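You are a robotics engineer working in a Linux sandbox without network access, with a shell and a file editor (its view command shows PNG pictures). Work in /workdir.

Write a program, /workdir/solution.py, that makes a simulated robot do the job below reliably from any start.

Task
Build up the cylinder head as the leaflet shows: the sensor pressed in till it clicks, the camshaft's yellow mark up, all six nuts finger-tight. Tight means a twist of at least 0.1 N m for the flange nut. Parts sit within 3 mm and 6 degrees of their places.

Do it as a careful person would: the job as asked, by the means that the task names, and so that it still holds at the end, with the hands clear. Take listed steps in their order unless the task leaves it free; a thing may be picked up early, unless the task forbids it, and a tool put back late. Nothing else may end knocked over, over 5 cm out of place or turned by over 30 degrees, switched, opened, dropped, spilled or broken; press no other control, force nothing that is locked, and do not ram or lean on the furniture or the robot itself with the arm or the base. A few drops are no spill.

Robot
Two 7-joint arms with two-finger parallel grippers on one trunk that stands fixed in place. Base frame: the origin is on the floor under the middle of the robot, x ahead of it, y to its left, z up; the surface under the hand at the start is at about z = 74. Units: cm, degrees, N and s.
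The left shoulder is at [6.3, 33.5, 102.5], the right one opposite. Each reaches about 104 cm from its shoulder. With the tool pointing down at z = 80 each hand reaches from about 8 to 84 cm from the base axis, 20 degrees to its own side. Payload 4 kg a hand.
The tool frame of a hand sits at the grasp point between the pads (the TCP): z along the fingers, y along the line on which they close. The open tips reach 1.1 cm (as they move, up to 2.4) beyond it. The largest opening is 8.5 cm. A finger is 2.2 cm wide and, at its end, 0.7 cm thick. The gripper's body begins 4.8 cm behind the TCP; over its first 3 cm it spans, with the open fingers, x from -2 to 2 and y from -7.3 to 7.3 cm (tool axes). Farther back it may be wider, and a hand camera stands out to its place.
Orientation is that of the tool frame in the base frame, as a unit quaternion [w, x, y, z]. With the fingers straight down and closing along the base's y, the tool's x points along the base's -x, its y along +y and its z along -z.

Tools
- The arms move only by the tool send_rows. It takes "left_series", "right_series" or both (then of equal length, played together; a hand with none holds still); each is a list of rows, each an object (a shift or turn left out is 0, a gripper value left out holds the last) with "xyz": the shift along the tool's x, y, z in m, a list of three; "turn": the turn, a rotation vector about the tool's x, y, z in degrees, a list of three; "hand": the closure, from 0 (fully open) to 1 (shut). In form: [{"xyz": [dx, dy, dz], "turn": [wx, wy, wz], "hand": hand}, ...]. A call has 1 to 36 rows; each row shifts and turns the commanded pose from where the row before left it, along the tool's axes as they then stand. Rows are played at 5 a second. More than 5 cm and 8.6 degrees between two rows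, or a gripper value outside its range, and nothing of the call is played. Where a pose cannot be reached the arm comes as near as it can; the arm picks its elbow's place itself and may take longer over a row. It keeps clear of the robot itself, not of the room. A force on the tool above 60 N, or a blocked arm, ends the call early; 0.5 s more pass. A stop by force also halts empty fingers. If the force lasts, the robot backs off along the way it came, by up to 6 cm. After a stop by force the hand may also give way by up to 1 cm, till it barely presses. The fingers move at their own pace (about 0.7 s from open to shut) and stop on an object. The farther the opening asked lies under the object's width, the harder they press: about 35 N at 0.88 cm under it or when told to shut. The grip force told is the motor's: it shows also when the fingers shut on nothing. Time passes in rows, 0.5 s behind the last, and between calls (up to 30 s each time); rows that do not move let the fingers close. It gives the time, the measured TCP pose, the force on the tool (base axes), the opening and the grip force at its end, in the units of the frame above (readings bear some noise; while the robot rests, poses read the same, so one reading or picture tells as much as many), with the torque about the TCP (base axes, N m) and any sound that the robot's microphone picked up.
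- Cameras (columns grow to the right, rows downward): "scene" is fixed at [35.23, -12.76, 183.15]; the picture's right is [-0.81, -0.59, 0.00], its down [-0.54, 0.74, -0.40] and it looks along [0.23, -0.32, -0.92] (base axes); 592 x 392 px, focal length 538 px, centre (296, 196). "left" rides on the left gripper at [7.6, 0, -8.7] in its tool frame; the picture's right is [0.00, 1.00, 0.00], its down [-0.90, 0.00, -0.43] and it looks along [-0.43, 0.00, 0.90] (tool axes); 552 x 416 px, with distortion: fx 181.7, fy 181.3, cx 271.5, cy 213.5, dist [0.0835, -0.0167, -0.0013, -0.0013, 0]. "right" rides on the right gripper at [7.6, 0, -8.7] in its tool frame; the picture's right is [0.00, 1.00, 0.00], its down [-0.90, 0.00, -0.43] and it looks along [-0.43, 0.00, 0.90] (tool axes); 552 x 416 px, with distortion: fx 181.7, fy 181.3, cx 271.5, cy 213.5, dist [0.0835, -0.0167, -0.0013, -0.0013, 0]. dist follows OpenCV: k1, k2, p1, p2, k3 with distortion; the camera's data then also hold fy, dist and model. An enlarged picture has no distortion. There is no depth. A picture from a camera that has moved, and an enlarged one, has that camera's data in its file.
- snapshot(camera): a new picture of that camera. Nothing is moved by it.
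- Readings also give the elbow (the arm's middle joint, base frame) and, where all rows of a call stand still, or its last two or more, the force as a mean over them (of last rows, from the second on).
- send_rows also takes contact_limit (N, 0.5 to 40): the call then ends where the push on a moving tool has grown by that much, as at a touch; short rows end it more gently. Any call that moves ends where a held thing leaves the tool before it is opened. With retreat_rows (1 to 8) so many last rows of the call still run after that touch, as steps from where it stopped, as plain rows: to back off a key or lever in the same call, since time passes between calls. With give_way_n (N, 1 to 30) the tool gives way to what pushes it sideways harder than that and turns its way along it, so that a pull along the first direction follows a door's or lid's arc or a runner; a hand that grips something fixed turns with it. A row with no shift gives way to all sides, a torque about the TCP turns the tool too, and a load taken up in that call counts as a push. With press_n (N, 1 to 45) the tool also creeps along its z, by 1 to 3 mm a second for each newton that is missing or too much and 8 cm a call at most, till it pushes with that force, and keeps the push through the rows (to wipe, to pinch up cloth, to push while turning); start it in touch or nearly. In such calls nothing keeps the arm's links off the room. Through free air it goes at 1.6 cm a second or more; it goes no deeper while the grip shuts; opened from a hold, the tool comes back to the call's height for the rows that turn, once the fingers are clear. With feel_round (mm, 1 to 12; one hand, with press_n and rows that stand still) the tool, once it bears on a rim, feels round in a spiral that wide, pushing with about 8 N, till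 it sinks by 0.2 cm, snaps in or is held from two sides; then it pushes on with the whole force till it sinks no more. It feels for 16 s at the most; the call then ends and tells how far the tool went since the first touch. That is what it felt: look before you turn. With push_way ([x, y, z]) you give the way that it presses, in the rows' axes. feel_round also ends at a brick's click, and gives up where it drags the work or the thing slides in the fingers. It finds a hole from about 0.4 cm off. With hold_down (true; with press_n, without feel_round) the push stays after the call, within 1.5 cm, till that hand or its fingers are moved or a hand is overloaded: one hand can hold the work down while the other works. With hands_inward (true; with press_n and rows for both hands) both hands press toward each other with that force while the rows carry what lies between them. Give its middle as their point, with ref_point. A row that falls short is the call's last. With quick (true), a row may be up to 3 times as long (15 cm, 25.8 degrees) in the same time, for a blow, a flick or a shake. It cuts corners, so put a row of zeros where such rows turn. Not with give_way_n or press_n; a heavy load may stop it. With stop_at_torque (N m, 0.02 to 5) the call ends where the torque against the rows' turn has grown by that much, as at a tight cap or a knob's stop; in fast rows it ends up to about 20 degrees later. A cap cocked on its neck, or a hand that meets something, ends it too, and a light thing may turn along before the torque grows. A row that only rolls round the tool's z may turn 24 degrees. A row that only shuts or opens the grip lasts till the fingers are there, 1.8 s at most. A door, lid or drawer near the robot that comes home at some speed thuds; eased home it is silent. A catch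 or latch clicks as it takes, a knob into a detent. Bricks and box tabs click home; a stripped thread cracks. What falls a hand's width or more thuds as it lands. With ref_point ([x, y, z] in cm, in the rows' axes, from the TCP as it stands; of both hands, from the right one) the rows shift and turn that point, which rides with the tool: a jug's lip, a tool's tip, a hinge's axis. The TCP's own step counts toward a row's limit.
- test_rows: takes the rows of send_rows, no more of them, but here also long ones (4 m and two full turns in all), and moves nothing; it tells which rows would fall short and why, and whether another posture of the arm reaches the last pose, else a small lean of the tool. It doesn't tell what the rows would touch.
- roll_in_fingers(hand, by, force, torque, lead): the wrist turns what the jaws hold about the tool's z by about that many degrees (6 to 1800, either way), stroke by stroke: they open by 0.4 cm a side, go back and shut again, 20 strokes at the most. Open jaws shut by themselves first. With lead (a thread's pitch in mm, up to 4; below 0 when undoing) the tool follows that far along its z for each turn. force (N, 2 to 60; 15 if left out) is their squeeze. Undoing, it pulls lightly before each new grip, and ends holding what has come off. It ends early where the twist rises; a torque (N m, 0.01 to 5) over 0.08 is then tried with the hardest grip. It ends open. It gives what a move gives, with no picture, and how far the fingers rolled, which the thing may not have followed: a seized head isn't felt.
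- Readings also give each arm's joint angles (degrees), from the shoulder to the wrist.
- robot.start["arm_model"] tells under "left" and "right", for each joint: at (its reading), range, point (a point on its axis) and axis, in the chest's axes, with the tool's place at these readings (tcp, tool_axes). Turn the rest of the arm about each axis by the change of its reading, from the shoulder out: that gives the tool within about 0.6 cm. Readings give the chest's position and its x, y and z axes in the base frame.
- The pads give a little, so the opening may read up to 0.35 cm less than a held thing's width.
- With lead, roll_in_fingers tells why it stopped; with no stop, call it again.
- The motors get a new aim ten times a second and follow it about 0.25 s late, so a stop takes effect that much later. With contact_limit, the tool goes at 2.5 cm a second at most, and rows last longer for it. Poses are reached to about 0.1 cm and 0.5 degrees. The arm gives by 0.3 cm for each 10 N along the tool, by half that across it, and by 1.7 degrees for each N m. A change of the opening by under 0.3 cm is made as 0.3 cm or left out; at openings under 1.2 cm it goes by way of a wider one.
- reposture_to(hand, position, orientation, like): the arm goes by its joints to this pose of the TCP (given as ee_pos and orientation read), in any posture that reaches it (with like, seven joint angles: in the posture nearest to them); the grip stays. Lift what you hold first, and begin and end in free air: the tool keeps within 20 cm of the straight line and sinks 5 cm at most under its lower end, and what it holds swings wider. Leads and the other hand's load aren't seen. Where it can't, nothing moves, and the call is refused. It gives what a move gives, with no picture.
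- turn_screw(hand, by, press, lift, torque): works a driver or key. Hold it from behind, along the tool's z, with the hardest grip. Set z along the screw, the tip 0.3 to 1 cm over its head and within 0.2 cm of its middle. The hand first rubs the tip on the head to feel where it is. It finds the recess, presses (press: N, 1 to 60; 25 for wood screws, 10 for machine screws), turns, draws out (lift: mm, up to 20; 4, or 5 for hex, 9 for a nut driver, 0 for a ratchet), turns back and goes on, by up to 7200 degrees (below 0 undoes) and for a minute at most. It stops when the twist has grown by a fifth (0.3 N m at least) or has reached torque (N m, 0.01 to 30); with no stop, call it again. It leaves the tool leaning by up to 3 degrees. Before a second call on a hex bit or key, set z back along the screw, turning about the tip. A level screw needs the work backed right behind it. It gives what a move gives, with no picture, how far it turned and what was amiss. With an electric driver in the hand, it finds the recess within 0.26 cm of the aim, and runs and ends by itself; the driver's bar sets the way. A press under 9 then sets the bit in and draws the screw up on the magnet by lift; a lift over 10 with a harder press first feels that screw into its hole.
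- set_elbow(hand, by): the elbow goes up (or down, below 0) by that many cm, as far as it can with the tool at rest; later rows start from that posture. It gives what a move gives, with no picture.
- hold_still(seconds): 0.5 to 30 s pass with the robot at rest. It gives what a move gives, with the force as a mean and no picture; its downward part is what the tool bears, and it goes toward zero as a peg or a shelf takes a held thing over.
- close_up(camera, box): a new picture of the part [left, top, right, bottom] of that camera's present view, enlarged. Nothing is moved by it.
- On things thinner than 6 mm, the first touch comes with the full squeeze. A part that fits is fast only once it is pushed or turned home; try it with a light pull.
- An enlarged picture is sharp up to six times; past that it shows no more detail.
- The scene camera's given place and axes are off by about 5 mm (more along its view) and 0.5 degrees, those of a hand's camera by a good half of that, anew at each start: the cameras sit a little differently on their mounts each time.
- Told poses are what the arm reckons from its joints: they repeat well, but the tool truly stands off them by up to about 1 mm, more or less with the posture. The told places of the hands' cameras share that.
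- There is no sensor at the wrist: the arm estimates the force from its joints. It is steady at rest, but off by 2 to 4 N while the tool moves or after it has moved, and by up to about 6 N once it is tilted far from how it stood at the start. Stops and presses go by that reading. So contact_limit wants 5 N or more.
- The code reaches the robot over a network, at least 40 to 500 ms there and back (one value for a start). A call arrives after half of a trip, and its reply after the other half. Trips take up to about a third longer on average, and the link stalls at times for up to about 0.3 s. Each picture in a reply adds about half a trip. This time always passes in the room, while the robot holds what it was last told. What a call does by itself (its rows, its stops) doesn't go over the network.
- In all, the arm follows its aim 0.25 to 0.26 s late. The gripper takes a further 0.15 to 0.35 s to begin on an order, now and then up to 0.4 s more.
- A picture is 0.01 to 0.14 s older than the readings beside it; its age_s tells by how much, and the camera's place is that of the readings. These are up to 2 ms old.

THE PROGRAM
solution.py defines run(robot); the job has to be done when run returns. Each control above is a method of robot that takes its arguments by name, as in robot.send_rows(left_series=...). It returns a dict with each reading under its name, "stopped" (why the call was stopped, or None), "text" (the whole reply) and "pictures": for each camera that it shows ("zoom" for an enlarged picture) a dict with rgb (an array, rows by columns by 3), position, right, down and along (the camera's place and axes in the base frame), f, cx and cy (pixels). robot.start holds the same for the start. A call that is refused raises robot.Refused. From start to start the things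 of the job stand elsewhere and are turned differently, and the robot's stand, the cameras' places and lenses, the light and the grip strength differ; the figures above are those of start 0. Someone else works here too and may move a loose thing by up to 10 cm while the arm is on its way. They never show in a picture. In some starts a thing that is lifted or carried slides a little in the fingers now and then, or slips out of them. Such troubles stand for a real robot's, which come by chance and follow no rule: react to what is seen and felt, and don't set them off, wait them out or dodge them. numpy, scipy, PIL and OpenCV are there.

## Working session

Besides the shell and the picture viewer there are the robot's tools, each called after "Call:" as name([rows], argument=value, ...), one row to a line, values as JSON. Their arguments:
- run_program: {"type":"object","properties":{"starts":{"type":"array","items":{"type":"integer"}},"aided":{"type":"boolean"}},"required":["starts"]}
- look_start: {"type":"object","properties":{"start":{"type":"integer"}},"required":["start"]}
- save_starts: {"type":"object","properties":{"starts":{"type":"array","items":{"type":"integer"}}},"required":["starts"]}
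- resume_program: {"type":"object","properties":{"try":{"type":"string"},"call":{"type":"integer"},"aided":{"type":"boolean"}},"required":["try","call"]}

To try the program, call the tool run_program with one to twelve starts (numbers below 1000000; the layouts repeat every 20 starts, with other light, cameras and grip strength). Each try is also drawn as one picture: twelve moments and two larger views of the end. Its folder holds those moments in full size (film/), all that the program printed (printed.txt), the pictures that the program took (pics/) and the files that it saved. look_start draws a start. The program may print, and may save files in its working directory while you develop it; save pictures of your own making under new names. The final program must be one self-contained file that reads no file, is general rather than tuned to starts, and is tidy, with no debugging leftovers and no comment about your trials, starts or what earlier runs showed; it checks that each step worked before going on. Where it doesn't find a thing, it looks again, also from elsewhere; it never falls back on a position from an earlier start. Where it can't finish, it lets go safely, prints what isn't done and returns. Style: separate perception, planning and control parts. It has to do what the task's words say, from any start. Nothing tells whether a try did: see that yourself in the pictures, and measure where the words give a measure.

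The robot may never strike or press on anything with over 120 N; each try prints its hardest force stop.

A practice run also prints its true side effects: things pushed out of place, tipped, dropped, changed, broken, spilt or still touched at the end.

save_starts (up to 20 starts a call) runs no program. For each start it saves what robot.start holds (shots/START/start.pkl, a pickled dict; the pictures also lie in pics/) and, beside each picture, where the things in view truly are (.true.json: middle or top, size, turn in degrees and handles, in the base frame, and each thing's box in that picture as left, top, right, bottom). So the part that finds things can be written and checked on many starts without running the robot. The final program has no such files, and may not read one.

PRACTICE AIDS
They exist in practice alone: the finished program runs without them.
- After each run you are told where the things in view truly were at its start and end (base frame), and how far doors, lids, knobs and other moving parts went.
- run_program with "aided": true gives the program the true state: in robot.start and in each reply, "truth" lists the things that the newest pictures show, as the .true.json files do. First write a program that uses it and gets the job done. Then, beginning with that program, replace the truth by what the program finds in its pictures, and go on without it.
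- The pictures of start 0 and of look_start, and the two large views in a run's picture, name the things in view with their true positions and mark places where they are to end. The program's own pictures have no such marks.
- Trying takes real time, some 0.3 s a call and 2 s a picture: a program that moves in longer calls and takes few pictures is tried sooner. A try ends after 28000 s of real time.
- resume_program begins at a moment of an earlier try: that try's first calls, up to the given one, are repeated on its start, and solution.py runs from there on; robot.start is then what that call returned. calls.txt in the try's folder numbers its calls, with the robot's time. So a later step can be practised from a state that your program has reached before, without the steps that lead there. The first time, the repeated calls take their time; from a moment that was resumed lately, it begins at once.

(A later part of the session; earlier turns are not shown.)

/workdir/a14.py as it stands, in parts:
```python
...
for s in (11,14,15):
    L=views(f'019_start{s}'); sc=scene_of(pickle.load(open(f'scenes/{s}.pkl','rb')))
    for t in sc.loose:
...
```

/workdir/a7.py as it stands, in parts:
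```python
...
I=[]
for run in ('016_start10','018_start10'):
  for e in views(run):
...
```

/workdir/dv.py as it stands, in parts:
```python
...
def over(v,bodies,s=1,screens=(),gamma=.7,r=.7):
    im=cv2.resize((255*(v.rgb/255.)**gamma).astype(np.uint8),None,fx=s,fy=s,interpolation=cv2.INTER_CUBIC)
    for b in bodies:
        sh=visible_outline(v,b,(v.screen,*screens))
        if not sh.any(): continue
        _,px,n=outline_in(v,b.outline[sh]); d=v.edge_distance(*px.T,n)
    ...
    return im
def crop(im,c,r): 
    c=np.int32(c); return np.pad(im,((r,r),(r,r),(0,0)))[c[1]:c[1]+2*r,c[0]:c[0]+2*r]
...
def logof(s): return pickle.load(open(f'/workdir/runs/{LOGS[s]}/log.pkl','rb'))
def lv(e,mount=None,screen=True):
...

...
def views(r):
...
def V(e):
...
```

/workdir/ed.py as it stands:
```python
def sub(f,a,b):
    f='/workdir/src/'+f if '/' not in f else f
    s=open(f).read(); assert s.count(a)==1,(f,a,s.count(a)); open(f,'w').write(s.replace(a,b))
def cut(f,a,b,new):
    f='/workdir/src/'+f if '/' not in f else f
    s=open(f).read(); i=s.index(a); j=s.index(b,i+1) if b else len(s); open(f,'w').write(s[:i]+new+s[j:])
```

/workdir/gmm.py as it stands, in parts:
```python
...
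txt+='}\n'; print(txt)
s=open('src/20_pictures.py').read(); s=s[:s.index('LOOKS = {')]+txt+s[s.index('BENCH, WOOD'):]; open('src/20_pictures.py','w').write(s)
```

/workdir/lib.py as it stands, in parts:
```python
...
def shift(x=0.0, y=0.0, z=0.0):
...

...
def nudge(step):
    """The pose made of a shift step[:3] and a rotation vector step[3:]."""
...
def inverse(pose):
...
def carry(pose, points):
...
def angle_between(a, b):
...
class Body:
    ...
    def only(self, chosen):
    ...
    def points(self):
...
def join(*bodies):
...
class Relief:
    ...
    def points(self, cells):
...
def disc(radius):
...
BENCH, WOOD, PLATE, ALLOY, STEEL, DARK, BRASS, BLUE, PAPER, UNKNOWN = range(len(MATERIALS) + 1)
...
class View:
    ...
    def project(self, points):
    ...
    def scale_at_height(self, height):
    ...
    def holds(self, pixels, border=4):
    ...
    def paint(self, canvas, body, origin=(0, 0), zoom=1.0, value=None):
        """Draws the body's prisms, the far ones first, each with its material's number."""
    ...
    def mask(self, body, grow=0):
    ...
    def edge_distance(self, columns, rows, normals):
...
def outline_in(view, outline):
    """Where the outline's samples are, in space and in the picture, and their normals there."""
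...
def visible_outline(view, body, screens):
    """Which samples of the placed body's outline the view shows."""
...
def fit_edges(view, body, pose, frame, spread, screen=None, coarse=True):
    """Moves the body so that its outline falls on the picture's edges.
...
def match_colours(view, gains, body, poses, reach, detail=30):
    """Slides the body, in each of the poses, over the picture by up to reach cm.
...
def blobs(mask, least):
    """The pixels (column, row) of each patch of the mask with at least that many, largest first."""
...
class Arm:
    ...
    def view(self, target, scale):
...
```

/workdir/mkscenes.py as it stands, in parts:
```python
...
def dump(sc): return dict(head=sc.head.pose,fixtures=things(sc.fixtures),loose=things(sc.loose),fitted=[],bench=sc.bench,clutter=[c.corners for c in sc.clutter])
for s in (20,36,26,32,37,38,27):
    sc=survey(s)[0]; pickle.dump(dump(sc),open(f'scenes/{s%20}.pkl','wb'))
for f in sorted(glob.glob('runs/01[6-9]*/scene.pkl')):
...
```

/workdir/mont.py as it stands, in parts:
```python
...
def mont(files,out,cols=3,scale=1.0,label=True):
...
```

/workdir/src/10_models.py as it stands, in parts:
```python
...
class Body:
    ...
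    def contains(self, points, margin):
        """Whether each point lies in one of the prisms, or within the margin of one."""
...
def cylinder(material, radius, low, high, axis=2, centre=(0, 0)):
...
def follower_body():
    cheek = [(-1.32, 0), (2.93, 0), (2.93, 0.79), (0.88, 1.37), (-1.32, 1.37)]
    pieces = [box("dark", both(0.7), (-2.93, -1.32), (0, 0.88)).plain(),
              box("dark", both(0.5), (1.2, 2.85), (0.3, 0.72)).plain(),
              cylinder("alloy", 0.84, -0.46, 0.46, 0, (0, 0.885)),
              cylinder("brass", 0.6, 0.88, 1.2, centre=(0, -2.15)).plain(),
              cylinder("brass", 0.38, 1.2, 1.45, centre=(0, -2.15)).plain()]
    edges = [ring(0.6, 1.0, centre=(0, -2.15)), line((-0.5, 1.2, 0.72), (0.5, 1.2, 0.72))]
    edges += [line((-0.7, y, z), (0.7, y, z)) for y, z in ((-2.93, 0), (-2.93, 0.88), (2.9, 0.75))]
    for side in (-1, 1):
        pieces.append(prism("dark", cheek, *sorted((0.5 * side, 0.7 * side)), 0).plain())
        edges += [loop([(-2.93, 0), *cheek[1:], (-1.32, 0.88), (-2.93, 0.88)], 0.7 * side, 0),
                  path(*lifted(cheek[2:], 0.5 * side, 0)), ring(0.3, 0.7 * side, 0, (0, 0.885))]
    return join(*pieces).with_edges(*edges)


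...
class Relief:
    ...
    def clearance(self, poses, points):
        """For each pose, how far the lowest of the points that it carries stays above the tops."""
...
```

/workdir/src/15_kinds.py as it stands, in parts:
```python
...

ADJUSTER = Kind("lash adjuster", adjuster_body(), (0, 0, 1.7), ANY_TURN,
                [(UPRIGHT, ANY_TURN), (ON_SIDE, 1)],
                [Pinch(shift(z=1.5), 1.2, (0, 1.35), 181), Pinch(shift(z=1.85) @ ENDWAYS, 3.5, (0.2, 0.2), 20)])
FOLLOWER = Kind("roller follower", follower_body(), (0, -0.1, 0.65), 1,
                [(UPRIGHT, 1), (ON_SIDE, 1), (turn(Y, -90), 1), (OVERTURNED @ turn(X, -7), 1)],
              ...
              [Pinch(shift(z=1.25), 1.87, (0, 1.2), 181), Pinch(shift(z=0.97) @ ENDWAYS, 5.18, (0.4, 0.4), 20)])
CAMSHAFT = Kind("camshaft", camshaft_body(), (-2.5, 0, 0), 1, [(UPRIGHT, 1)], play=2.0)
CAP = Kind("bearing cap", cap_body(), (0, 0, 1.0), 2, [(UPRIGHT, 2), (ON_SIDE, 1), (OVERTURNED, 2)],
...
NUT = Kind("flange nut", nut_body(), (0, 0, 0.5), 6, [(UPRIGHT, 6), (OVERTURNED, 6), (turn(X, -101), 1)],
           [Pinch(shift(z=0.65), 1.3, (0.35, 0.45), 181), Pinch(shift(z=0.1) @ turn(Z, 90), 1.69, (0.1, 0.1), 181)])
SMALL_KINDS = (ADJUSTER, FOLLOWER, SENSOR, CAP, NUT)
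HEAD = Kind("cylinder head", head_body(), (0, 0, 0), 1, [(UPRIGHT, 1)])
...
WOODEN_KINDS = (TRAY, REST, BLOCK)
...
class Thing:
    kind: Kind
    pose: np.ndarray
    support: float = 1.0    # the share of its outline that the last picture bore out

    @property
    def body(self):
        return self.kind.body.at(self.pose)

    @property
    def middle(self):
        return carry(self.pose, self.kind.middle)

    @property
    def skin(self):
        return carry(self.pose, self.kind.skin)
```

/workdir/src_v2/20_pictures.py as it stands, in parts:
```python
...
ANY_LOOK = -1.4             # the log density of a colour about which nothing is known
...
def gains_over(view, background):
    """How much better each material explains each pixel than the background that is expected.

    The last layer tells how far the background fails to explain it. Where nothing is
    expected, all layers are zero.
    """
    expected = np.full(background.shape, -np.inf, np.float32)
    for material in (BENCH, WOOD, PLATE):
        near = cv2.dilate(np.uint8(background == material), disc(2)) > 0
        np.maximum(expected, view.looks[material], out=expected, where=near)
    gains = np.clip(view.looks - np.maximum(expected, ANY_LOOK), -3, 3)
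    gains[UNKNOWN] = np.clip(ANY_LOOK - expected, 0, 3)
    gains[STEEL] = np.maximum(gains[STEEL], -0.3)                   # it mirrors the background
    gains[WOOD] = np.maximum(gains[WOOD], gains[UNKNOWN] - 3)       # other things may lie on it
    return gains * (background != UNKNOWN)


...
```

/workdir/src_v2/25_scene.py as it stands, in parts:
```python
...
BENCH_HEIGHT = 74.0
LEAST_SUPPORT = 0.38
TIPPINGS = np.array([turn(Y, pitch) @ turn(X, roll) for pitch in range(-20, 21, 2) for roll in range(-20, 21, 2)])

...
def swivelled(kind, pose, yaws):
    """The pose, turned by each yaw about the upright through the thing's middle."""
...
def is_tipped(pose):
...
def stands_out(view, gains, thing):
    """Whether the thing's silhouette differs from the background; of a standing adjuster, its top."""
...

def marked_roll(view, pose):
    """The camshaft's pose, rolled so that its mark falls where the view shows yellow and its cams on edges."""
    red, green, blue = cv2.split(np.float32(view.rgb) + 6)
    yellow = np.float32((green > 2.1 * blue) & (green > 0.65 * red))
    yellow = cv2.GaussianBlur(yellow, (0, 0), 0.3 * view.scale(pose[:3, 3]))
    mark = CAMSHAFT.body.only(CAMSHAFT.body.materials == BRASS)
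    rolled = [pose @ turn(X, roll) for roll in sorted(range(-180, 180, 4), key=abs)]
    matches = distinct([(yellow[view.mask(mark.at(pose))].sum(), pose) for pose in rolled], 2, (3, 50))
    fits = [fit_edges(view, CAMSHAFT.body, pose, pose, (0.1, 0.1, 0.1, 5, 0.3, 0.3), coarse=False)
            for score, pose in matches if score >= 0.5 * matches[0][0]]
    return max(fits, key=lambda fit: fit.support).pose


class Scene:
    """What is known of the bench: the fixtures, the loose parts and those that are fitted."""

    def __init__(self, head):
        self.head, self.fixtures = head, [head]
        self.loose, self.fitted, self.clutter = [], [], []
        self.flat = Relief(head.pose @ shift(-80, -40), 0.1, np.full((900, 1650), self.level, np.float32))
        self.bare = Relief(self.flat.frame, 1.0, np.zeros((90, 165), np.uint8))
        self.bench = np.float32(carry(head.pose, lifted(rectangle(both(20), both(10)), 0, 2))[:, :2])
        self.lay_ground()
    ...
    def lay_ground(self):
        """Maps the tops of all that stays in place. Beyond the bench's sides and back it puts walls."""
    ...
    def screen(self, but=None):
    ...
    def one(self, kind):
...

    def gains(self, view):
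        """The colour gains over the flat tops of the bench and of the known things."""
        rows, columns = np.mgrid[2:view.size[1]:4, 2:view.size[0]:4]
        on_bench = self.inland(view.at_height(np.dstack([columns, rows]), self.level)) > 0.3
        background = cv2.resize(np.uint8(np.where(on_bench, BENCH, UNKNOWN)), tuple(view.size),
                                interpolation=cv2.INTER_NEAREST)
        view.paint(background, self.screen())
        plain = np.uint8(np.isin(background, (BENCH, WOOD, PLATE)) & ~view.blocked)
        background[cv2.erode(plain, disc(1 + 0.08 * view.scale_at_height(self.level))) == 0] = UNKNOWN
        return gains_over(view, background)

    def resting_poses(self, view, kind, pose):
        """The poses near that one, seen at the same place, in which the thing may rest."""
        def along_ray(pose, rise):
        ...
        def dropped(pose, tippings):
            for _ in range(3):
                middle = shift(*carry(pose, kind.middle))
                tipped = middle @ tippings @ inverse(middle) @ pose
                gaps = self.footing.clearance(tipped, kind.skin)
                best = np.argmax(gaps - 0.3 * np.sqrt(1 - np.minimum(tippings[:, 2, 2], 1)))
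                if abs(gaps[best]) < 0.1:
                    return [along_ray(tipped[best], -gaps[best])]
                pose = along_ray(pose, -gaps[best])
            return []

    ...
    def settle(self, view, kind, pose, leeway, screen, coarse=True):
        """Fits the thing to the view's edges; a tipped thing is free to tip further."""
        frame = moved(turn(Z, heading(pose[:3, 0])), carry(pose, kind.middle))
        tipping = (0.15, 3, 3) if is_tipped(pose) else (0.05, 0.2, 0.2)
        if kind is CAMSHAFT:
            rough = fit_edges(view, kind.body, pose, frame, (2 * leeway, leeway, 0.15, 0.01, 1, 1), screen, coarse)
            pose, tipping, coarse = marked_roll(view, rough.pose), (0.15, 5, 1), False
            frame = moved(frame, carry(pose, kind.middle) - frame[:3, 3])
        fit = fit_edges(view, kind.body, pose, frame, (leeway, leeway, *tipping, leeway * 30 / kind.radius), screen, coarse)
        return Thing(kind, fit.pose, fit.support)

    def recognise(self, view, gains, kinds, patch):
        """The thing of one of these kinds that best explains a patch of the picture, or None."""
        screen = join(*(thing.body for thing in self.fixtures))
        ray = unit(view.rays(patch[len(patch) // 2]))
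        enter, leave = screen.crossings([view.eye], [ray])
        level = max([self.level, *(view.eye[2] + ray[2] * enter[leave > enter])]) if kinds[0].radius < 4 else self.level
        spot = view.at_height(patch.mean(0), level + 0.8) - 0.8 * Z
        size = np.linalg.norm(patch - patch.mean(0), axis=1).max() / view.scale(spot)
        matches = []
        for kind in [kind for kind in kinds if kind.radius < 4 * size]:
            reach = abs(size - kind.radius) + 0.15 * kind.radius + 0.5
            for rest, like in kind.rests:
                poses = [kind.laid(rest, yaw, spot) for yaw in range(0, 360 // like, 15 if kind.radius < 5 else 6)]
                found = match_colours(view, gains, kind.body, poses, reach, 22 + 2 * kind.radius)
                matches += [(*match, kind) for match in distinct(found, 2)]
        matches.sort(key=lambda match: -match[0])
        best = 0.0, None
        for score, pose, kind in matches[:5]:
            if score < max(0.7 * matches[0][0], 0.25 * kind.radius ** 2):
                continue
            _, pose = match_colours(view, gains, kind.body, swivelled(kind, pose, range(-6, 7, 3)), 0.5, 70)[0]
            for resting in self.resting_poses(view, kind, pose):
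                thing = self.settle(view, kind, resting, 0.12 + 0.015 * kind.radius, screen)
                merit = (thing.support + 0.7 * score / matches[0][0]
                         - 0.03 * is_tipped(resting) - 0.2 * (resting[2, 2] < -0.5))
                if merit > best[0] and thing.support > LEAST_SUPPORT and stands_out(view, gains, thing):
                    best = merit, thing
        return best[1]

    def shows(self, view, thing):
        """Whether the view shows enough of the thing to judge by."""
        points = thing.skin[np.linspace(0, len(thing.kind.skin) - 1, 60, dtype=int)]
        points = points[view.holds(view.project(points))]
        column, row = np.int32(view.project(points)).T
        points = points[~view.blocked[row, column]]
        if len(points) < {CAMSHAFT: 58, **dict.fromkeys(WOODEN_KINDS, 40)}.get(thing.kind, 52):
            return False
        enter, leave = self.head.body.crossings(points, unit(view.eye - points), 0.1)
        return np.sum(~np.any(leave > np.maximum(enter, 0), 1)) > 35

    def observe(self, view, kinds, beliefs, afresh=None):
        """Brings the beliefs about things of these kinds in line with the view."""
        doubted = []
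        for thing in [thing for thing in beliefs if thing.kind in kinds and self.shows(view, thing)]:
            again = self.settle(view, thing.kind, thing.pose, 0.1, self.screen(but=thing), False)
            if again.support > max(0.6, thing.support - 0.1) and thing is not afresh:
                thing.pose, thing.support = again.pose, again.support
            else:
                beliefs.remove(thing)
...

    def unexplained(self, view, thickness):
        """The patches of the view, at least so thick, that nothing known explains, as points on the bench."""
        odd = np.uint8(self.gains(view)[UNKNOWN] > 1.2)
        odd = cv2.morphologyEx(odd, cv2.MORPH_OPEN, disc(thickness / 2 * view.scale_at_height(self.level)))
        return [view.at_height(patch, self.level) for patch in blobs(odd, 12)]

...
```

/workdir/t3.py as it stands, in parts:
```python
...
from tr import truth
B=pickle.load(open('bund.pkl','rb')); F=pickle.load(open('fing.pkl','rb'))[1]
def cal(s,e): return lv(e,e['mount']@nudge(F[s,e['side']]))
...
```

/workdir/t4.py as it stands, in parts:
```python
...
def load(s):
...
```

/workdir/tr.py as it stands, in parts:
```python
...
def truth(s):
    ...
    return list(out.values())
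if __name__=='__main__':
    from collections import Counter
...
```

View /workdir/v/a.png

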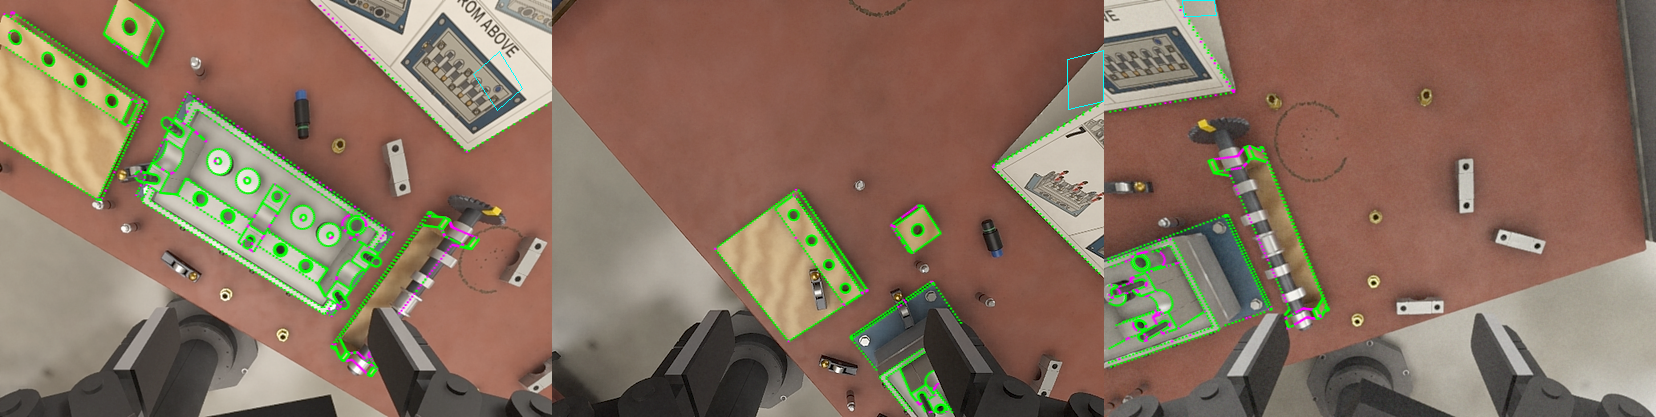

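```bash
cd /workdir && export OMP_NUM_THREADS=1 OPENBLAS_NUM_THREADS=1 && cp -r src src_v3 && python3 - <<'E'
from ed import *
sub('15_kinds.py','''    support: float = 1.0    # the share of its outline that the last picture bore out
''','''    support: float = 1.0    # the share of its outline that the last picture bore out
    samples: int = 0        # how much of its outline that picture showed

    @property
    def evidence(self):
        """How much more of its outline lay on edges than chance would have it."""
        return self.samples * (self.support - 0.35)
''')
sub('25_scene.py','LEAST_SUPPORT = 0.38\n','LEAST_SUPPORT, GOOD_SUPPORT = 0.38, 0.58\n')
sub('25_scene.py','''    def gains(self, view):
        """The colour gains over the flat tops of the bench and of the known things."""''','''    def gains(self, view, known):
        """The colour gains over the flat tops of the bench and of these things."""''')
sub('25_scene.py','view.paint(background, self.screen())','view.paint(background, join(*(thing.body for thing in known)))')
sub('25_scene.py','np.uint8(self.gains(view)[UNKNOWN] > 1.2)','np.uint8(self.gains(view, self.things())[UNKNOWN] > 1.2)')
sub('25_scene.py','''        tipping = (0.15, 3, 3) if is_tipped(pose) else (0.05, 0.2, 0.2)
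''','''        tipping = (0.15, 3, 3) if is_tipped(pose) else (0.01, 0.02, 0.02)
        swivel = 15 if kind is NUT and coarse else leeway * 30 / kind.radius
''')
sub('25_scene.py','''(leeway, leeway, *tipping, leeway * 30 / kind.radius), screen, coarse)
        return Thing(kind, fit.pose, fit.support)''','''(leeway, leeway, *tipping, swivel), screen, coarse)
        return Thing(kind, fit.pose, fit.support, fit.samples)''')
cut('25_scene.py','        best = 0.0, None\n','    def shows(','''        rivals = []
        for score, pose, kind in matches[:5]:
            if score < max(0.7 * matches[0][0], 0.25 * kind.radius ** 2):
                continue
            _, pose = match_colours(view, gains, kind.body, swivelled(kind, pose, range(-6, 7, 3)), 0.5, 70)[0]
            for resting in self.resting_poses(view, kind, pose):
                thing = self.settle(view, kind, resting, 0.12 + 0.015 * kind.radius, screen)
                if thing.support > LEAST_SUPPORT and stands_out(view, gains, thing):
                    rivals.append((thing, 0.7 * score / matches[0][0] - 0.03 * is_tipped(resting) - 0.2 * (resting[2, 2] < -0.5)))
        most = max([20, *(thing.evidence for thing, _ in rivals)])
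        return max(rivals, key=lambda rival: rival[1] + 0.5 * rival[0].evidence / most, default=[None])[0]

''')
cut('25_scene.py','    def observe(','    def unexplained(','''    def observe(self, view, kinds, afresh=None):
        """Brings the beliefs about things of these kinds in line with the view."""
        beliefs, doubted = self.fixtures if kinds is WOODEN_KINDS else self.loose, []
        for thing in [thing for thing in beliefs if thing.kind in kinds and self.shows(view, thing)]:
            again = self.settle(view, thing.kind, thing.pose, 0.1, self.screen(but=thing), False)
            if again.support < max(GOOD_SUPPORT, thing.support - 0.1) or thing is afresh:
                beliefs.remove(thing)
                doubted.append(thing)
            thing.support, thing.samples = again.support, again.samples
            thing.pose = again.pose if again.support > GOOD_SUPPORT else thing.pose
        gains = self.gains(view, self.things() if kinds is SMALL_KINDS else self.fixtures)
        scale = view.scale_at_height(self.level)
        odd = np.uint8(gains[WOOD if kinds is WOODEN_KINDS else UNKNOWN] > 1.2)
        odd = cv2.morphologyEx(odd, cv2.MORPH_CLOSE, disc(1))
        regions = [view.mask(thing.body) & gains.any(0) for thing in doubted]
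        doubted = [thing for thing, region in zip(doubted, regions)
                   if thing.support > GOOD_SUPPORT or odd[region].sum() >= 0.15 * region.sum()]
        while True:
            wanted = [kind for kind in kinds if kind in SMALL_KINDS or not self.one(kind)]
            solid = cv2.morphologyEx(odd, cv2.MORPH_OPEN, disc(0.3 * scale))
            patches = wanted and blobs(solid, 0.5 * (scale * min(kind.radius for kind in wanted) ** 0.7) ** 2)
            if not patches:
                break
            thing = self.recognise(view, gains, wanted, patches[0])
            covered = thing and view.mask(thing.body, 0.2 * scale)
            if thing and np.any(solid[covered]) and self.shows(view, thing):
                rivals = [other for other in doubted if (
                    np.linalg.norm(other.middle - thing.middle) < 1.5 if thing.kind in SMALL_KINDS
                    else other.kind is thing.kind)]
                beliefs.append(max([*rivals, thing], key=lambda rival: rival.evidence))
                doubted = [other for other in doubted if other not in rivals]
                gains[:, covered], odd[covered] = 0, 0
            else:
                odd[patches[0][:, 1], patches[0][:, 0]] = 0
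        beliefs += doubted

''')
E
./build.sh; cat > rp.py <<'E'
"""offline replay of recorded surveys"""
from dv import *
from tr import truth
from collections import Counter
np.set_printoptions(suppress=True,precision=2,linewidth=200)
B=pickle.load(open('bund.pkl','rb')); F=pickle.load(open('fing.pkl','rb'))[1]
NEW={s:f'019_start{s}' for s in (1,2,8,9,11,13,14,15,19)}; NEW.update({0:'016_start0',10:'016_start10'})
ALL=[20,36,26,32,37,38,27,*NEW]
def data(s):
    if s in B:
        L=logof(s); p=[e for e in L if e['tag']=='scene'][0]; c=lambda e:lv(e,e['mount']@nudge(F[s,e['side']]))
        sc=Scene(Thing(HEAD,B[s][0])); d=pickle.load(open(f'scenes/{s%20}.pkl','rb'))
        W,T=[c(e) for e in L if e['tag']=='wide'],[c(e) for e in L if e['tag']=='tile']
    else:
        L=views(NEW[s]); L=L[:[e['tag'][0] for e in L].index('look_at')]; d=pickle.load(open(f'scenes/{s}.pkl','rb')); sc=Scene(Thing(HEAD,d['head']))
        W,T=[V(e) for e in L if e['tag'][0]=='sweep' and e['f']<330],[V(e) for e in L if e['tag'][0]=='sweep' and e['f']>=330]
    sc.bench=d['bench']; sc.fixtures+=[thing(t) for t in d['fixtures'] if t[0]=='leaflet']; sc.lay_ground()
    return sc,W,T
def survey(s):
    sc,W,T=data(s)
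    for v in W: sc.observe(v,WOODEN_KINDS); sc.lay_ground(); sc.observe(v,(CAMSHAFT,))
    for v in T: sc.observe(v,SMALL_KINDS)
    return sc,W,T
NEED={'head':1,'leaflet':1,'tray':1,'block':1,'rest':1,'camshaft':1,'cap':3,'nut':6,'adjuster':4,'follower':4,'sensor':1}
def HH(sc,p): return carry(inverse(sc.head.pose),p).round(1).tolist()
def report(s,sc):
    C=Counter(t.kind.name.split()[-1] for t in sc.things()); out=[f'{k}{C[k]-n:+d}' for k,n in NEED.items() if C[k]!=n]
    ce=lambda x: carry(x.pose,(-1.14,.14,-.04) if x.kind is CAMSHAFT else (x.kind.body.points.min(0)+x.kind.body.points.max(0))/2)
    for t in truth(s%20):
        if t['name'] not in [q.name for q in (*SMALL_KINDS,CAMSHAFT)]: continue
        c=np.array(t['centre']); m=min([x for x in sc.loose if x.kind.name==t['name']],key=lambda x:np.linalg.norm(ce(x)-c),default=None)
        d=ce(m)-c if m else np.full(3,99)
        if np.abs(d).max()>1: out.append(f"MISS {t['name'][-6:]}{HH(sc,c)} tilt{t['tilt']}")
        elif np.abs(d).max()>.3 or (m.kind is not CAMSHAFT and abs(angle_between(m.pose[:3,2],Z)-t['tilt'])>8): out.append(f"off {t['name'][-6:]}{HH(sc,c)}{d.round(2)} tilt{t['tilt']}/{angle_between(m.pose[:3,2],Z):.0f} s{m.support:.2f}")
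    out+=[f"low {t.kind.name[-6:]}{HH(sc,t.middle)}{t.support:.2f}" for t in sc.things() if t.support<.58]+[f'nut tilt {HH(sc,t.middle)}' for t in sc.loose if t.kind is NUT and t.pose[2,2]<.9]
    print(s,' | '.join(out),flush=True)
def things(L): return [(t.kind.name,t.pose.copy(),t.support) for t in L]
if __name__=='__main__':
    for s in (ALL[int(sys.argv[1][1:])::2] if sys.argv[1][0]=='h' else map(int,sys.argv[1:])):
        sc=survey(s)[0]; report(s,sc)
        pickle.dump(dict(head=sc.head.pose,fixtures=things(sc.fixtures),loose=things(sc.loose),fitted=[],bench=sc.bench,clutter=[]),open(f'scenes/n{s%20}.pkl','wb'))
E
cat > both.sh <<'E'
#!/bin/bash
export OMP_NUM_THREADS=1 OPENBLAS_NUM_THREADS=1
python3 $1 h0 > v/h0.txt 2>&1 & python3 $1 h1 > v/h1.txt 2>&1; wait; cat v/h0.txt v/h1.txt | cut -c1-${2:-330} | head -${3:-45}
E
chmod +x both.sh; time ./both.sh rp.py
```

```text
20 off ge nut[31.1, 21.9, 0.6][-0.3   0.07 -0.05] tilt0/0 s0.78
26 off mshaft[21.0, 2.1, 4.1][-0.18 -0.37 -0.01] tilt0/1 s0.71
37 off llower[-13.2, -10.2, 1.3][ 0.43 -0.34  0.35] tilt9/0 s0.65 | low juster[-30.4, 6.1, 1.6]0.55
27 follower-1 | MISS llower[-15.0, 2.4, 1.7] tilt0 | low mshaft[4.6, -11.0, 2.3]0.47 | low juster[-34.1, 7.8, 1.6]0.56
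2 low sensor[-6.7, -10.0, 0.9]0.51
9 adjuster+2 | follower-1 | MISS llower[-25.2, -6.4, 1.8] tilt0 | off mshaft[25.2, 7.7, 4.1][-0.33  0.03 -0.14] tilt0/0 s0.74 | low juster[-26.2, -6.0, 1.4]0.54
13 nut-1 | MISS ge nut[4.4, -13.1, 0.6] tilt0 | low sensor[-22.2, 16.6, 0.9]0.55
15 follower+1
0 low juster[-39.0, 3.7, 1.6]0.52
36 
32 adjuster+1 | low juster[-26.2, -9.6, 1.5]0.55
38 adjuster-1 | MISS juster[-24.8, 21.8, 1.8] tilt0 | low juster[-28.9, 7.2, 1.6]0.52
1 low juster[-16.4, -8.9, 0.6]0.56 | low juster[-38.4, 6.2, 1.6]0.50
8 
11 camshaft-1 | cap+1 | follower+4 | MISS mshaft[22.4, 0.3, 4.1] tilt0 | low ng cap[21.6, -3.0, 1.6]0.48 | low llower[21.6, 6.1, 2.1]0.55 | low llower[21.2, 3.0, 1.8]0.52 | low llower[22.6, 6.0, 3.7]0.47 | low llower[23.3, 6.0, 2.2]0.19
14 
19 adjuster-1 | MISS juster[-13.2, 6.1, 2.6] tilt0
10 off juster[-44.6, -7.0, 1.8][ 0.   -0.34 -0.05] tilt0/0 s0.75 | off llower[-28.5, -10.1, 1.8][ 0.04 -0.3  -0.09] tilt0/0 s0.85 | off llower[-6.5, 10.6, 0.9][-0.39 -0.34 -0.04] tilt0/0 s0.82 | off mshaft[22.5, 1.1, 4.1][-0.37 -0.11 -0.24] tilt0/0 s0.71 | off ng cap[8.3, 16.4, 0.9][-0.31 -0.17 -0.  ] tilt0/0 s0.92
real	1m2.240s
user	1m59.021s
sys	0m2.711s
```

```bash
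cd /workdir && export OMP_NUM_THREADS=1 OPENBLAS_NUM_THREADS=1 && cat > a15.py <<'E'
from rp import *
def best(T,p,r=30):
    c=[v for v in T if v.holds(v.project(p),r)]; return c
I=[]
sc,W,T=survey(11); p=carry(sc.head.pose,(22.4,.3,4))
for v in best(W,p): I.append(over(v,[t.body for t in sc.fixtures],1,r=.5))
mont(I,'v/a.png',3,1); I=[]
for s,q in((9,(-25.2,-6.4,1.8)),(32,(-26.2,-9.6,1.5)),(37,(-13.2,-10.2,1))):
    sc,W,T=survey(s); p=carry(sc.head.pose,q)
    for v in best(T,p)[:2]:
        I+=[crop(over(v,b,2.5,r=.7),v.project(p)*2.5,130) for b in([],[t.body for t in sc.loose])]
    print(s,[(t.kind.name,HH(sc,t.middle),t.pose[2,:3].round(1),round(t.support,2),t.samples) for t in sc.loose if np.linalg.norm(t.middle-p)<4])
mont(I,'v/b.png',6,1)
sc=survey(15)[0]; print([(HH(sc,t.middle),t.pose[2,:3].round(1),round(t.support,2),t.samples) for t in sc.loose if t.kind is FOLLOWER])
E
python3 a15.py
```

```text
9 [('lash adjuster', [-24.2, -7.0, 1.4], array([-1.,  0., -0.]), np.float64(0.58), 144), ('lash adjuster', [-26.2, -6.0, 1.4], array([-1.,  0., -0.]), np.float64(0.54), 126)]
32 [('roller follower', [-27.4, -10.8, 1.5], array([-0., -0.,  1.]), np.float64(0.79), 267), ('lash adjuster', [-26.2, -9.6, 1.5], array([-1., -0., -0.]), np.float64(0.55), 125)]
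37 [('roller follower', [-12.9, -9.8, 1.5], array([-0.,  0.,  1.]), np.float64(0.65), 220)]
[([-2.4, 10.7, 0.7], array([-0., -0.,  1.]), np.float64(0.79), 239), ([0.1, -10.2, 0.7], array([ 0., -0.,  1.]), np.float64(0.72), 271), ([-23.9, -7.4, 1.5], array([ 0., -0.,  1.]), np.float64(0.83), 252), ([-23.9, -7.4, 1.5], array([ 0., -0.,  1.]), np.float64(0.84), 252), ([-41.2, -10.5, 0.7], array([-0.,  0.,  1.]), np.float64(0.78), 277)]
```

View /workdir/v/a.png

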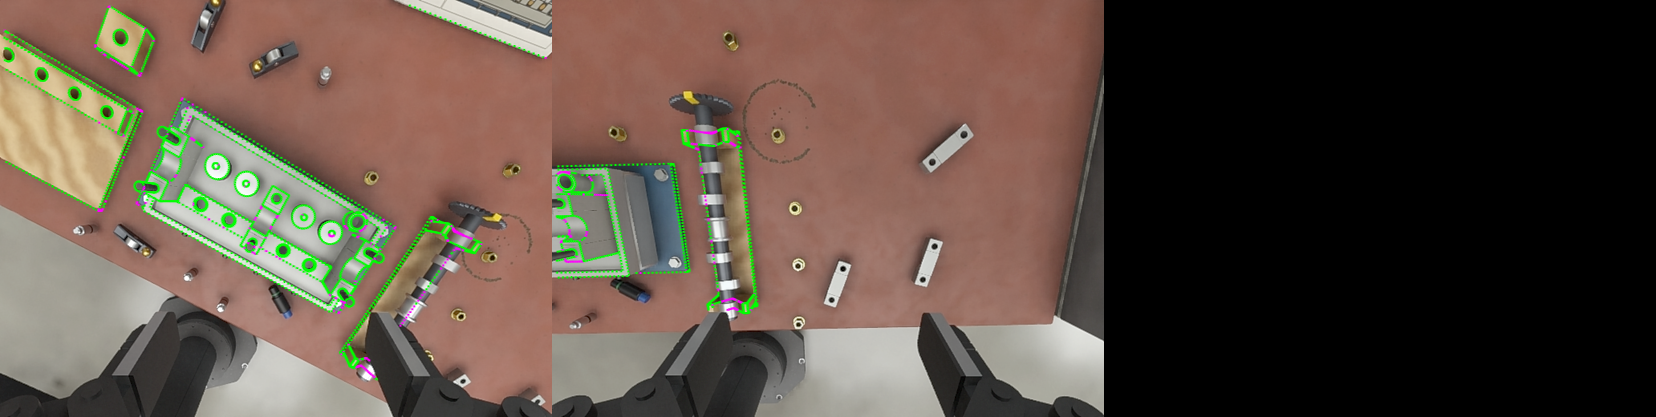

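View /workdir/v/b.png

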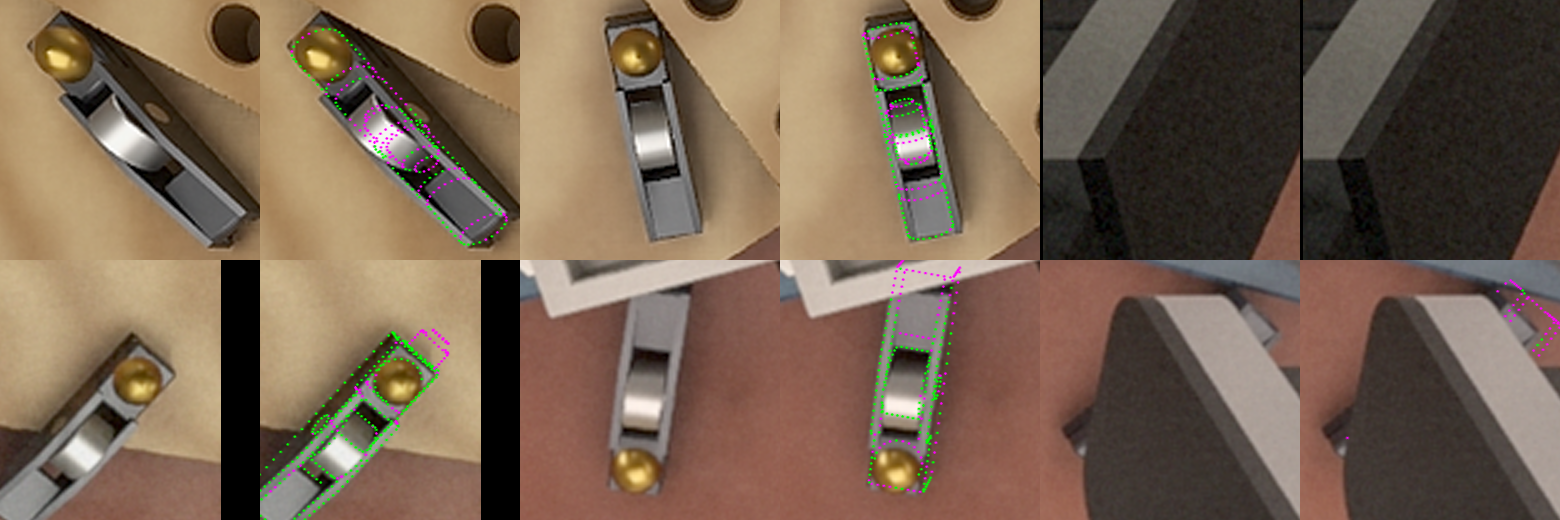

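```bash
cd /workdir && export OMP_NUM_THREADS=1 OPENBLAS_NUM_THREADS=1 && cat > a16.py <<'E'
from rp import *
import lib
def dbg(s,q,T=None,sc=None):
    if T is None:
        sc,W,T=data(s)
        for v in W: sc.observe(v,WOODEN_KINDS); sc.lay_ground(); sc.observe(v,(CAMSHAFT,))
    p=carry(sc.head.pose,q); I=[]
    st,mc,rp_=Scene.settle,lib.match_colours,Scene.resting_poses
    def settle(self,view,kind,pose,*a):
        r=st(self,view,kind,pose,*a)
        if np.linalg.norm(r.middle-p)<4: print('    settle',kind.name[-6:],HH(sc,r.middle),r.pose[2,:3].round(2),round(r.support,2),r.samples,stands_out(view,G[0],r) if G else '')
        return r
    def match(view,gains,body,poses,reach,detail=30):
        r=mc(view,gains,body,poses,reach,detail); G[:]=[gains]
        if detail<70 and np.linalg.norm(r[0][1][:3,3]-p)<5: M.append(f"{[k.name[-4:] for k in SMALL_KINDS if k.body is body][0]}{r[0][0]:.1f}")
        elif M: print('  ',*M); M.clear()
        return r
    G=[]; M=[]; Scene.settle=settle; lib.match_colours=match
    for v in T:
        if v.holds(v.project(p),30):
            print('view'); g=sc.gains(v,sc.fixtures); I.append(crop(cv2.resize(np.uint8(np.dstack([g[UNKNOWN]*80,(g[DARK]+3)*40,(g[BRASS]+3)*40])),None,fx=2.5,fy=2.5),v.project(p)*2.5,150)); sc.observe(v,SMALL_KINDS)
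    Scene.settle=st; lib.match_colours=mc
    return I
if __name__=='__main__':
    mont(dbg(9,(-25.2,-6.4,1.8))+dbg(37,(-13.2,-10.2,1)),'v/a.png',4,1)
E
python3 a16.py | head -60
```

```text
view
   ster2.4 ster5.5 ower1.2 ower-5.7 ower-3.2 ower-4.6 nsor-12.9 nsor-2.4  cap-31.6  cap-29.8  cap-31.1  nut-2.2  nut-1.9  nut-0.4
    settle juster [-24.3, -7.0, 1.4] [-1. -0.  0.] 0.58 125 True
    settle juster [-24.1, -7.1, 1.4] [-1. -0.  0.] 0.58 145 True
   ster-0.3 ster1.1 ower-8.6 ower-14.0 ower-11.2 ower-14.7 nsor-20.1 nsor-10.3  cap-35.4  cap-33.1  cap-35.7  nut-1.6  nut-1.7  nut-0.8
    settle juster [-25.7, -5.6, 2.6] [-1.  0.  0.] 0.29 124 True
    settle juster [-26.4, -5.7, 2.1] [-0.9  -0.16  0.41] 0.39 125 True
view
    settle juster [-24.2, -7.1, 1.4] [-1. -0.  0.] 0.49 103 False
    settle juster [-26.4, -5.8, 2.1] [-0.89 -0.14  0.44] 0.22 147 False
   ster4.8 ster9.7 ower6.1 ower2.5 ower3.0 ower5.2 nsor-5.6 nsor-1.1  cap-4.0  cap-5.2  cap-2.8  nut-0.1  nut-0.2  nut0.1
    settle juster [-23.9, -7.0, 1.4] [-1.  0. -0.] 0.53 127 True
    settle juster [-24.2, -7.0, 1.4] [-1.  0. -0.] 0.58 144 True
   ster0.6 ster1.5 ower-3.5 ower-5.1 ower-4.7 ower-6.9 nsor-1.4 nsor-6.6  cap-14.6  cap-14.4  cap-14.4  nut-0.1  nut0.5  nut0.6
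    settle juster [-26.2, -6.0, 1.4] [-1.  0. -0.] 0.54 126 True
    settle juster [-26.5, -5.8, 1.4] [-1.  0. -0.] 0.52 140 True
    nut-3.5  nut-2.1
view
    nut-0.4
   ster5.7 ster10.8 ower11.2 ower8.6 ower9.6 ower7.5 nsor-3.8 nsor5.5  cap7.2  cap7.3  cap7.3  nut-0.1  nut-0.8  nut0.1
    settle llower [-13.4, -10.4, 0.7] [-0.  0.  1.] 0.63 234 True
    settle llower [-12.9, -9.8, 1.5] [-0.  0.  1.] 0.65 220 True
    settle juster [-13.3, -9.5, 0.6] [-1.  0.  0.] 0.56 126 True
    settle juster [-12.8, -9.3, 0.6] [-1. -0. -0.] 0.43 128 True
    settle llower [-12.2, -8.5, 1.5] [-1.  0.  0.] 0.47 101 True
    settle llower [-12.4, -8.9, 1.3] [-0.98 -0.19 -0.  ] 0.44 126 True
view
   ower-5.5 ower-4.4 ower-4.5
   nsor-2.6 nsor-6.7  cap-2.0  cap0.7  cap-1.8
```

View /workdir/v/a.png

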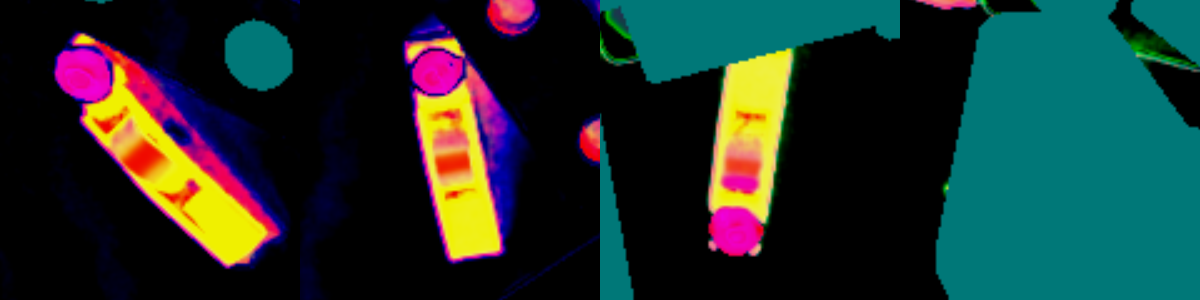

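```bash
cd /workdir && export OMP_NUM_THREADS=1 OPENBLAS_NUM_THREADS=1 && python3 - <<'E'
from ed import *
sub('20_pictures.py','np.clip(view.looks - np.maximum(expected, ANY_LOOK), -3, 3)','np.clip(view.looks - np.maximum(expected, ANY_LOOK), -1.8, 3)')
sub('10_models.py','cylinder("alloy", 0.84, -0.46','cylinder("steel", 0.84, -0.46')
sub('25_scene.py','''        for score, pose, kind in matches[:5]:
            if score < max(0.7 * matches[0][0], 0.25 * kind.radius ** 2):''','''        for score, pose, kind in matches[:6]:
            if score < max(0.6 * matches[0][0], 0.25 * kind.radius ** 2):''')
sub('25_scene.py','''                rivals = [other for other in doubted if (
                    np.linalg.norm(other.middle - thing.middle) < 1.5 if thing.kind in SMALL_KINDS
                    else other.kind is thing.kind)]
                beliefs.append(max([*rivals, thing], key=lambda rival: rival.evidence))
                doubted = [other for other in doubted if other not in rivals]
''','''                rivals = [thing, *(other for other in beliefs + doubted if rule_out(thing, other))]
                beliefs[:], doubted = ([other for other in some if other not in rivals] for some in (beliefs, doubted))
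                beliefs.append(max(rivals, key=lambda rival: rival.evidence))
''')
sub('25_scene.py','''def marked_roll(''','''def rule_out(thing, other):
    """Whether the two cannot both be there."""
    if thing.kind is other.kind and thing.kind not in SMALL_KINDS:
        return True
    apart = np.linalg.norm(thing.middle - other.middle)
    return apart < 1.0 or (apart < thing.kind.radius + other.kind.radius and (
        thing.body.contains(other.skin, -0.25).any() or other.body.contains(thing.skin, -0.25).any()))


def marked_roll(''')
sub('25_scene.py','''                if abs(gaps[best]) < 0.1:
                    return [along_ray(tipped[best], -gaps[best])]
''','''                if abs(gaps[best]) < 0.1:
                    overhangs = self.ground.clearance([middle], [0 * Z])[0] > 0.4 + np.ptp(carry(pose, kind.skin)[:, 2]) / 2
                    return [] if overhangs and len(tippings) == 1 else [along_ray(tipped[best], -gaps[best])]
''')
E
./build.sh; time ./both.sh rp.py
```

```text
20 off ge nut[31.1, 21.9, 0.6][-0.3   0.07 -0.05] tilt0/0 s0.78
26 off mshaft[21.0, 2.1, 4.1][-0.18 -0.37 -0.01] tilt0/1 s0.71
37 off llower[-13.2, -10.2, 1.3][-0.16  0.11 -0.44] tilt9/0 s0.64 | low juster[-30.4, 6.1, 1.6]0.55
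27 follower-1 | MISS llower[-15.0, 2.4, 1.7] tilt0 | low mshaft[4.6, -11.0, 2.3]0.47 | low juster[-34.1, 7.8, 1.6]0.56
2 low sensor[-6.7, -10.0, 0.9]0.51
9 off mshaft[25.2, 7.7, 4.1][-0.33  0.03 -0.14] tilt0/0 s0.74
13 nut-1 | MISS ge nut[4.4, -13.1, 0.6] tilt0 | low sensor[-22.2, 16.6, 0.9]0.55
15 
0 low juster[-39.0, 3.7, 1.6]0.52
36 
32 
38 adjuster-1 | MISS juster[-24.8, 21.8, 1.8] tilt0 | low juster[-28.9, 7.2, 1.6]0.52
1 low juster[-16.4, -8.9, 0.6]0.56 | low juster[-38.4, 6.2, 1.6]0.50
8 
11 camshaft-1 | adjuster+1 | follower+3 | MISS mshaft[22.4, 0.3, 4.1] tilt0 | low llower[22.3, 9.9, 3.8]0.48 | low juster[21.1, 6.6, 1.2]0.50 | low llower[21.2, 3.0, 1.8]0.54 | low llower[23.3, 6.0, 2.2]0.21
14 
19 adjuster-1 | MISS juster[-13.2, 6.1, 2.6] tilt0
10 off juster[-44.6, -7.0, 1.8][ 0.   -0.34 -0.05] tilt0/0 s0.75 | off llower[-28.5, -10.1, 1.8][ 0.04 -0.3  -0.09] tilt0/0 s0.85 | off llower[-6.5, 10.6, 0.9][-0.39 -0.34 -0.04] tilt0/0 s0.83 | off mshaft[22.5, 1.1, 4.1][-0.37 -0.11 -0.23] tilt0/0 s0.71 | off ng cap[8.3, 16.4, 0.9][-0.31 -0.17 -0.  ] tilt0/0 s0.92
real	1m9.018s
user	2m12.002s
sys	0m2.398s
```

```bash
cd /workdir && export OMP_NUM_THREADS=1 OPENBLAS_NUM_THREADS=1 && cat > a17.py <<'E'
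from rp import *
sc,W,T=survey(36); t=min(sc.loose,key=lambda t:np.linalg.norm(np.subtract(HH(sc,t.middle),(-4,-7,2.4)))); print(carry(inverse(sc.head.pose),t.middle),t.support)
print([carry(inverse(sc.head.pose),x['centre']) for x in truth(16) if np.linalg.norm(x.get('centre',0)-t.middle)<1])
L=logof(36); H=[lv(e,e['mount']@nudge(F[36,e['side']])) for e in L if e['tag']=='head']
I=[]
studs=HEAD.body.only(HEAD.body.materials==DARK)
for v in [*H,*T,*W]:
    if v.holds(v.project(t.middle),20):
        k=45/v.scale(t.middle); im=over(v,[],k)
        for x in (-7.9,-2.6):
            b=cylinder("dark", 0.4, -7.3, -6.0, 1, (3.45, x)).at(sc.head.pose)
            for p in v.project(outline_in(v,b.outline)[0]): cv2.circle(im,tuple(np.int32((p+.5)*k)),1,(0,255,0),-1)
        I.append(crop(im,v.project(t.middle)*k,220))
mont(I[:6],'v/a.png',3,1)
E
python3 a17.py
```

```text
[-3.96 -7.03  2.4 ] 0.6986301369863014
[array([-3.87, -7.11,  2.6 ])]
```

View /workdir/v/a.png

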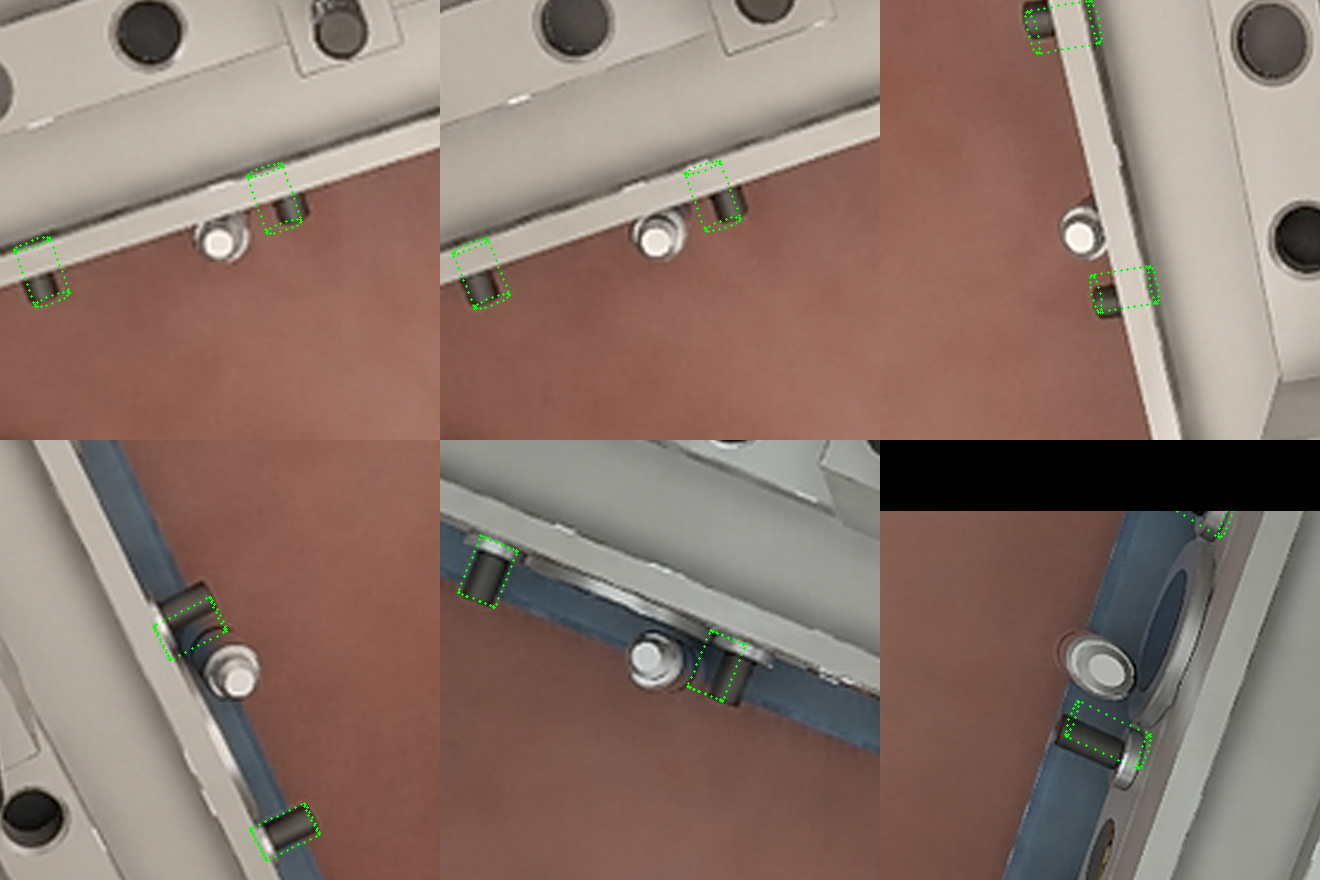

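```bash
cd /workdir && export OMP_NUM_THREADS=1 OPENBLAS_NUM_THREADS=1 && cat > a18.py <<'E'
from rp import *
from scipy.optimize import minimize
VS=[]
for s in (36,20,26,37,38,27,1,2,13,15):
    sc,W,T=data(s); VS+=[(v,sc.head.pose) for v in T if v.scale(sc.head.middle)>10]
def cost(p,x0):
    b=cylinder("dark",p[3],p[1],-6.25,1,(p[2],p[0])); D=[]
    for v,H,sh in USE:
        _,px,n=outline_in(v,b.at(H).outline[sh[:len(b.outline)] if len(sh)>=len(b.outline) else slice(None)]); D.append(np.minimum(v.edge_distance(*px.T,n),4))
    return np.concatenate(D).mean()
for x0 in (-7.8,-2.1,2.1,7.8):
    R=[]
    for v,H in VS:
        b=cylinder("dark",.38,-7.3,-6.25,1,(3.45,x0)); pl=HEAD.body.only(HEAD.body.materials!=DARK).at(H)
        if visible_outline(v,b.at(H),(v.screen,pl)).mean()<.35: continue
        f=fit_edges(v,b,H,H@shift(x0,-7,3.45),(.25,.15,.15,.01,.01,.01),pl)
        if f.support>.7: R.append(np.r_[(inverse(H)@f.pose)[:3,3]+(x0,-7.3,3.45),carry(inverse(H),v.eye)])
    R=np.array(R); print(x0,len(R),np.median(R[:,:3],0),R[:,:3].std(0))
I=[]
for v,H in VS:
    e=carry(inverse(H),v.eye); c=carry(H,(0,-7,3))
    if e[1]<-12 and v.holds(v.project(c),60) and len(I)<2: I.append(over(v,[],1.4))
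for v,H in VS:
    e=carry(inverse(H),v.eye); c=carry(H,(0,7,3))
    if e[1]>9 and v.holds(v.project(c),60) and len(I)<4: I.append(over(v,[],1.4))
mont(I,'v/a.png',2,1)
E
python3 a18.py
```

```text
-7.8 4 [-8.03 -7.24  3.45] [0.02 0.01 0.  ]Traceback (most recent call last):
  File "/workdir/a18.py", line 18, in <module>
    R=np.array(R); print(x0,len(R),np.median(R[:,:3],0),R[:,:3].std(0))
                                             ~^^^^^^
IndexError: too many indices for array: array is 1-dimensional, but 2 were indexed
```

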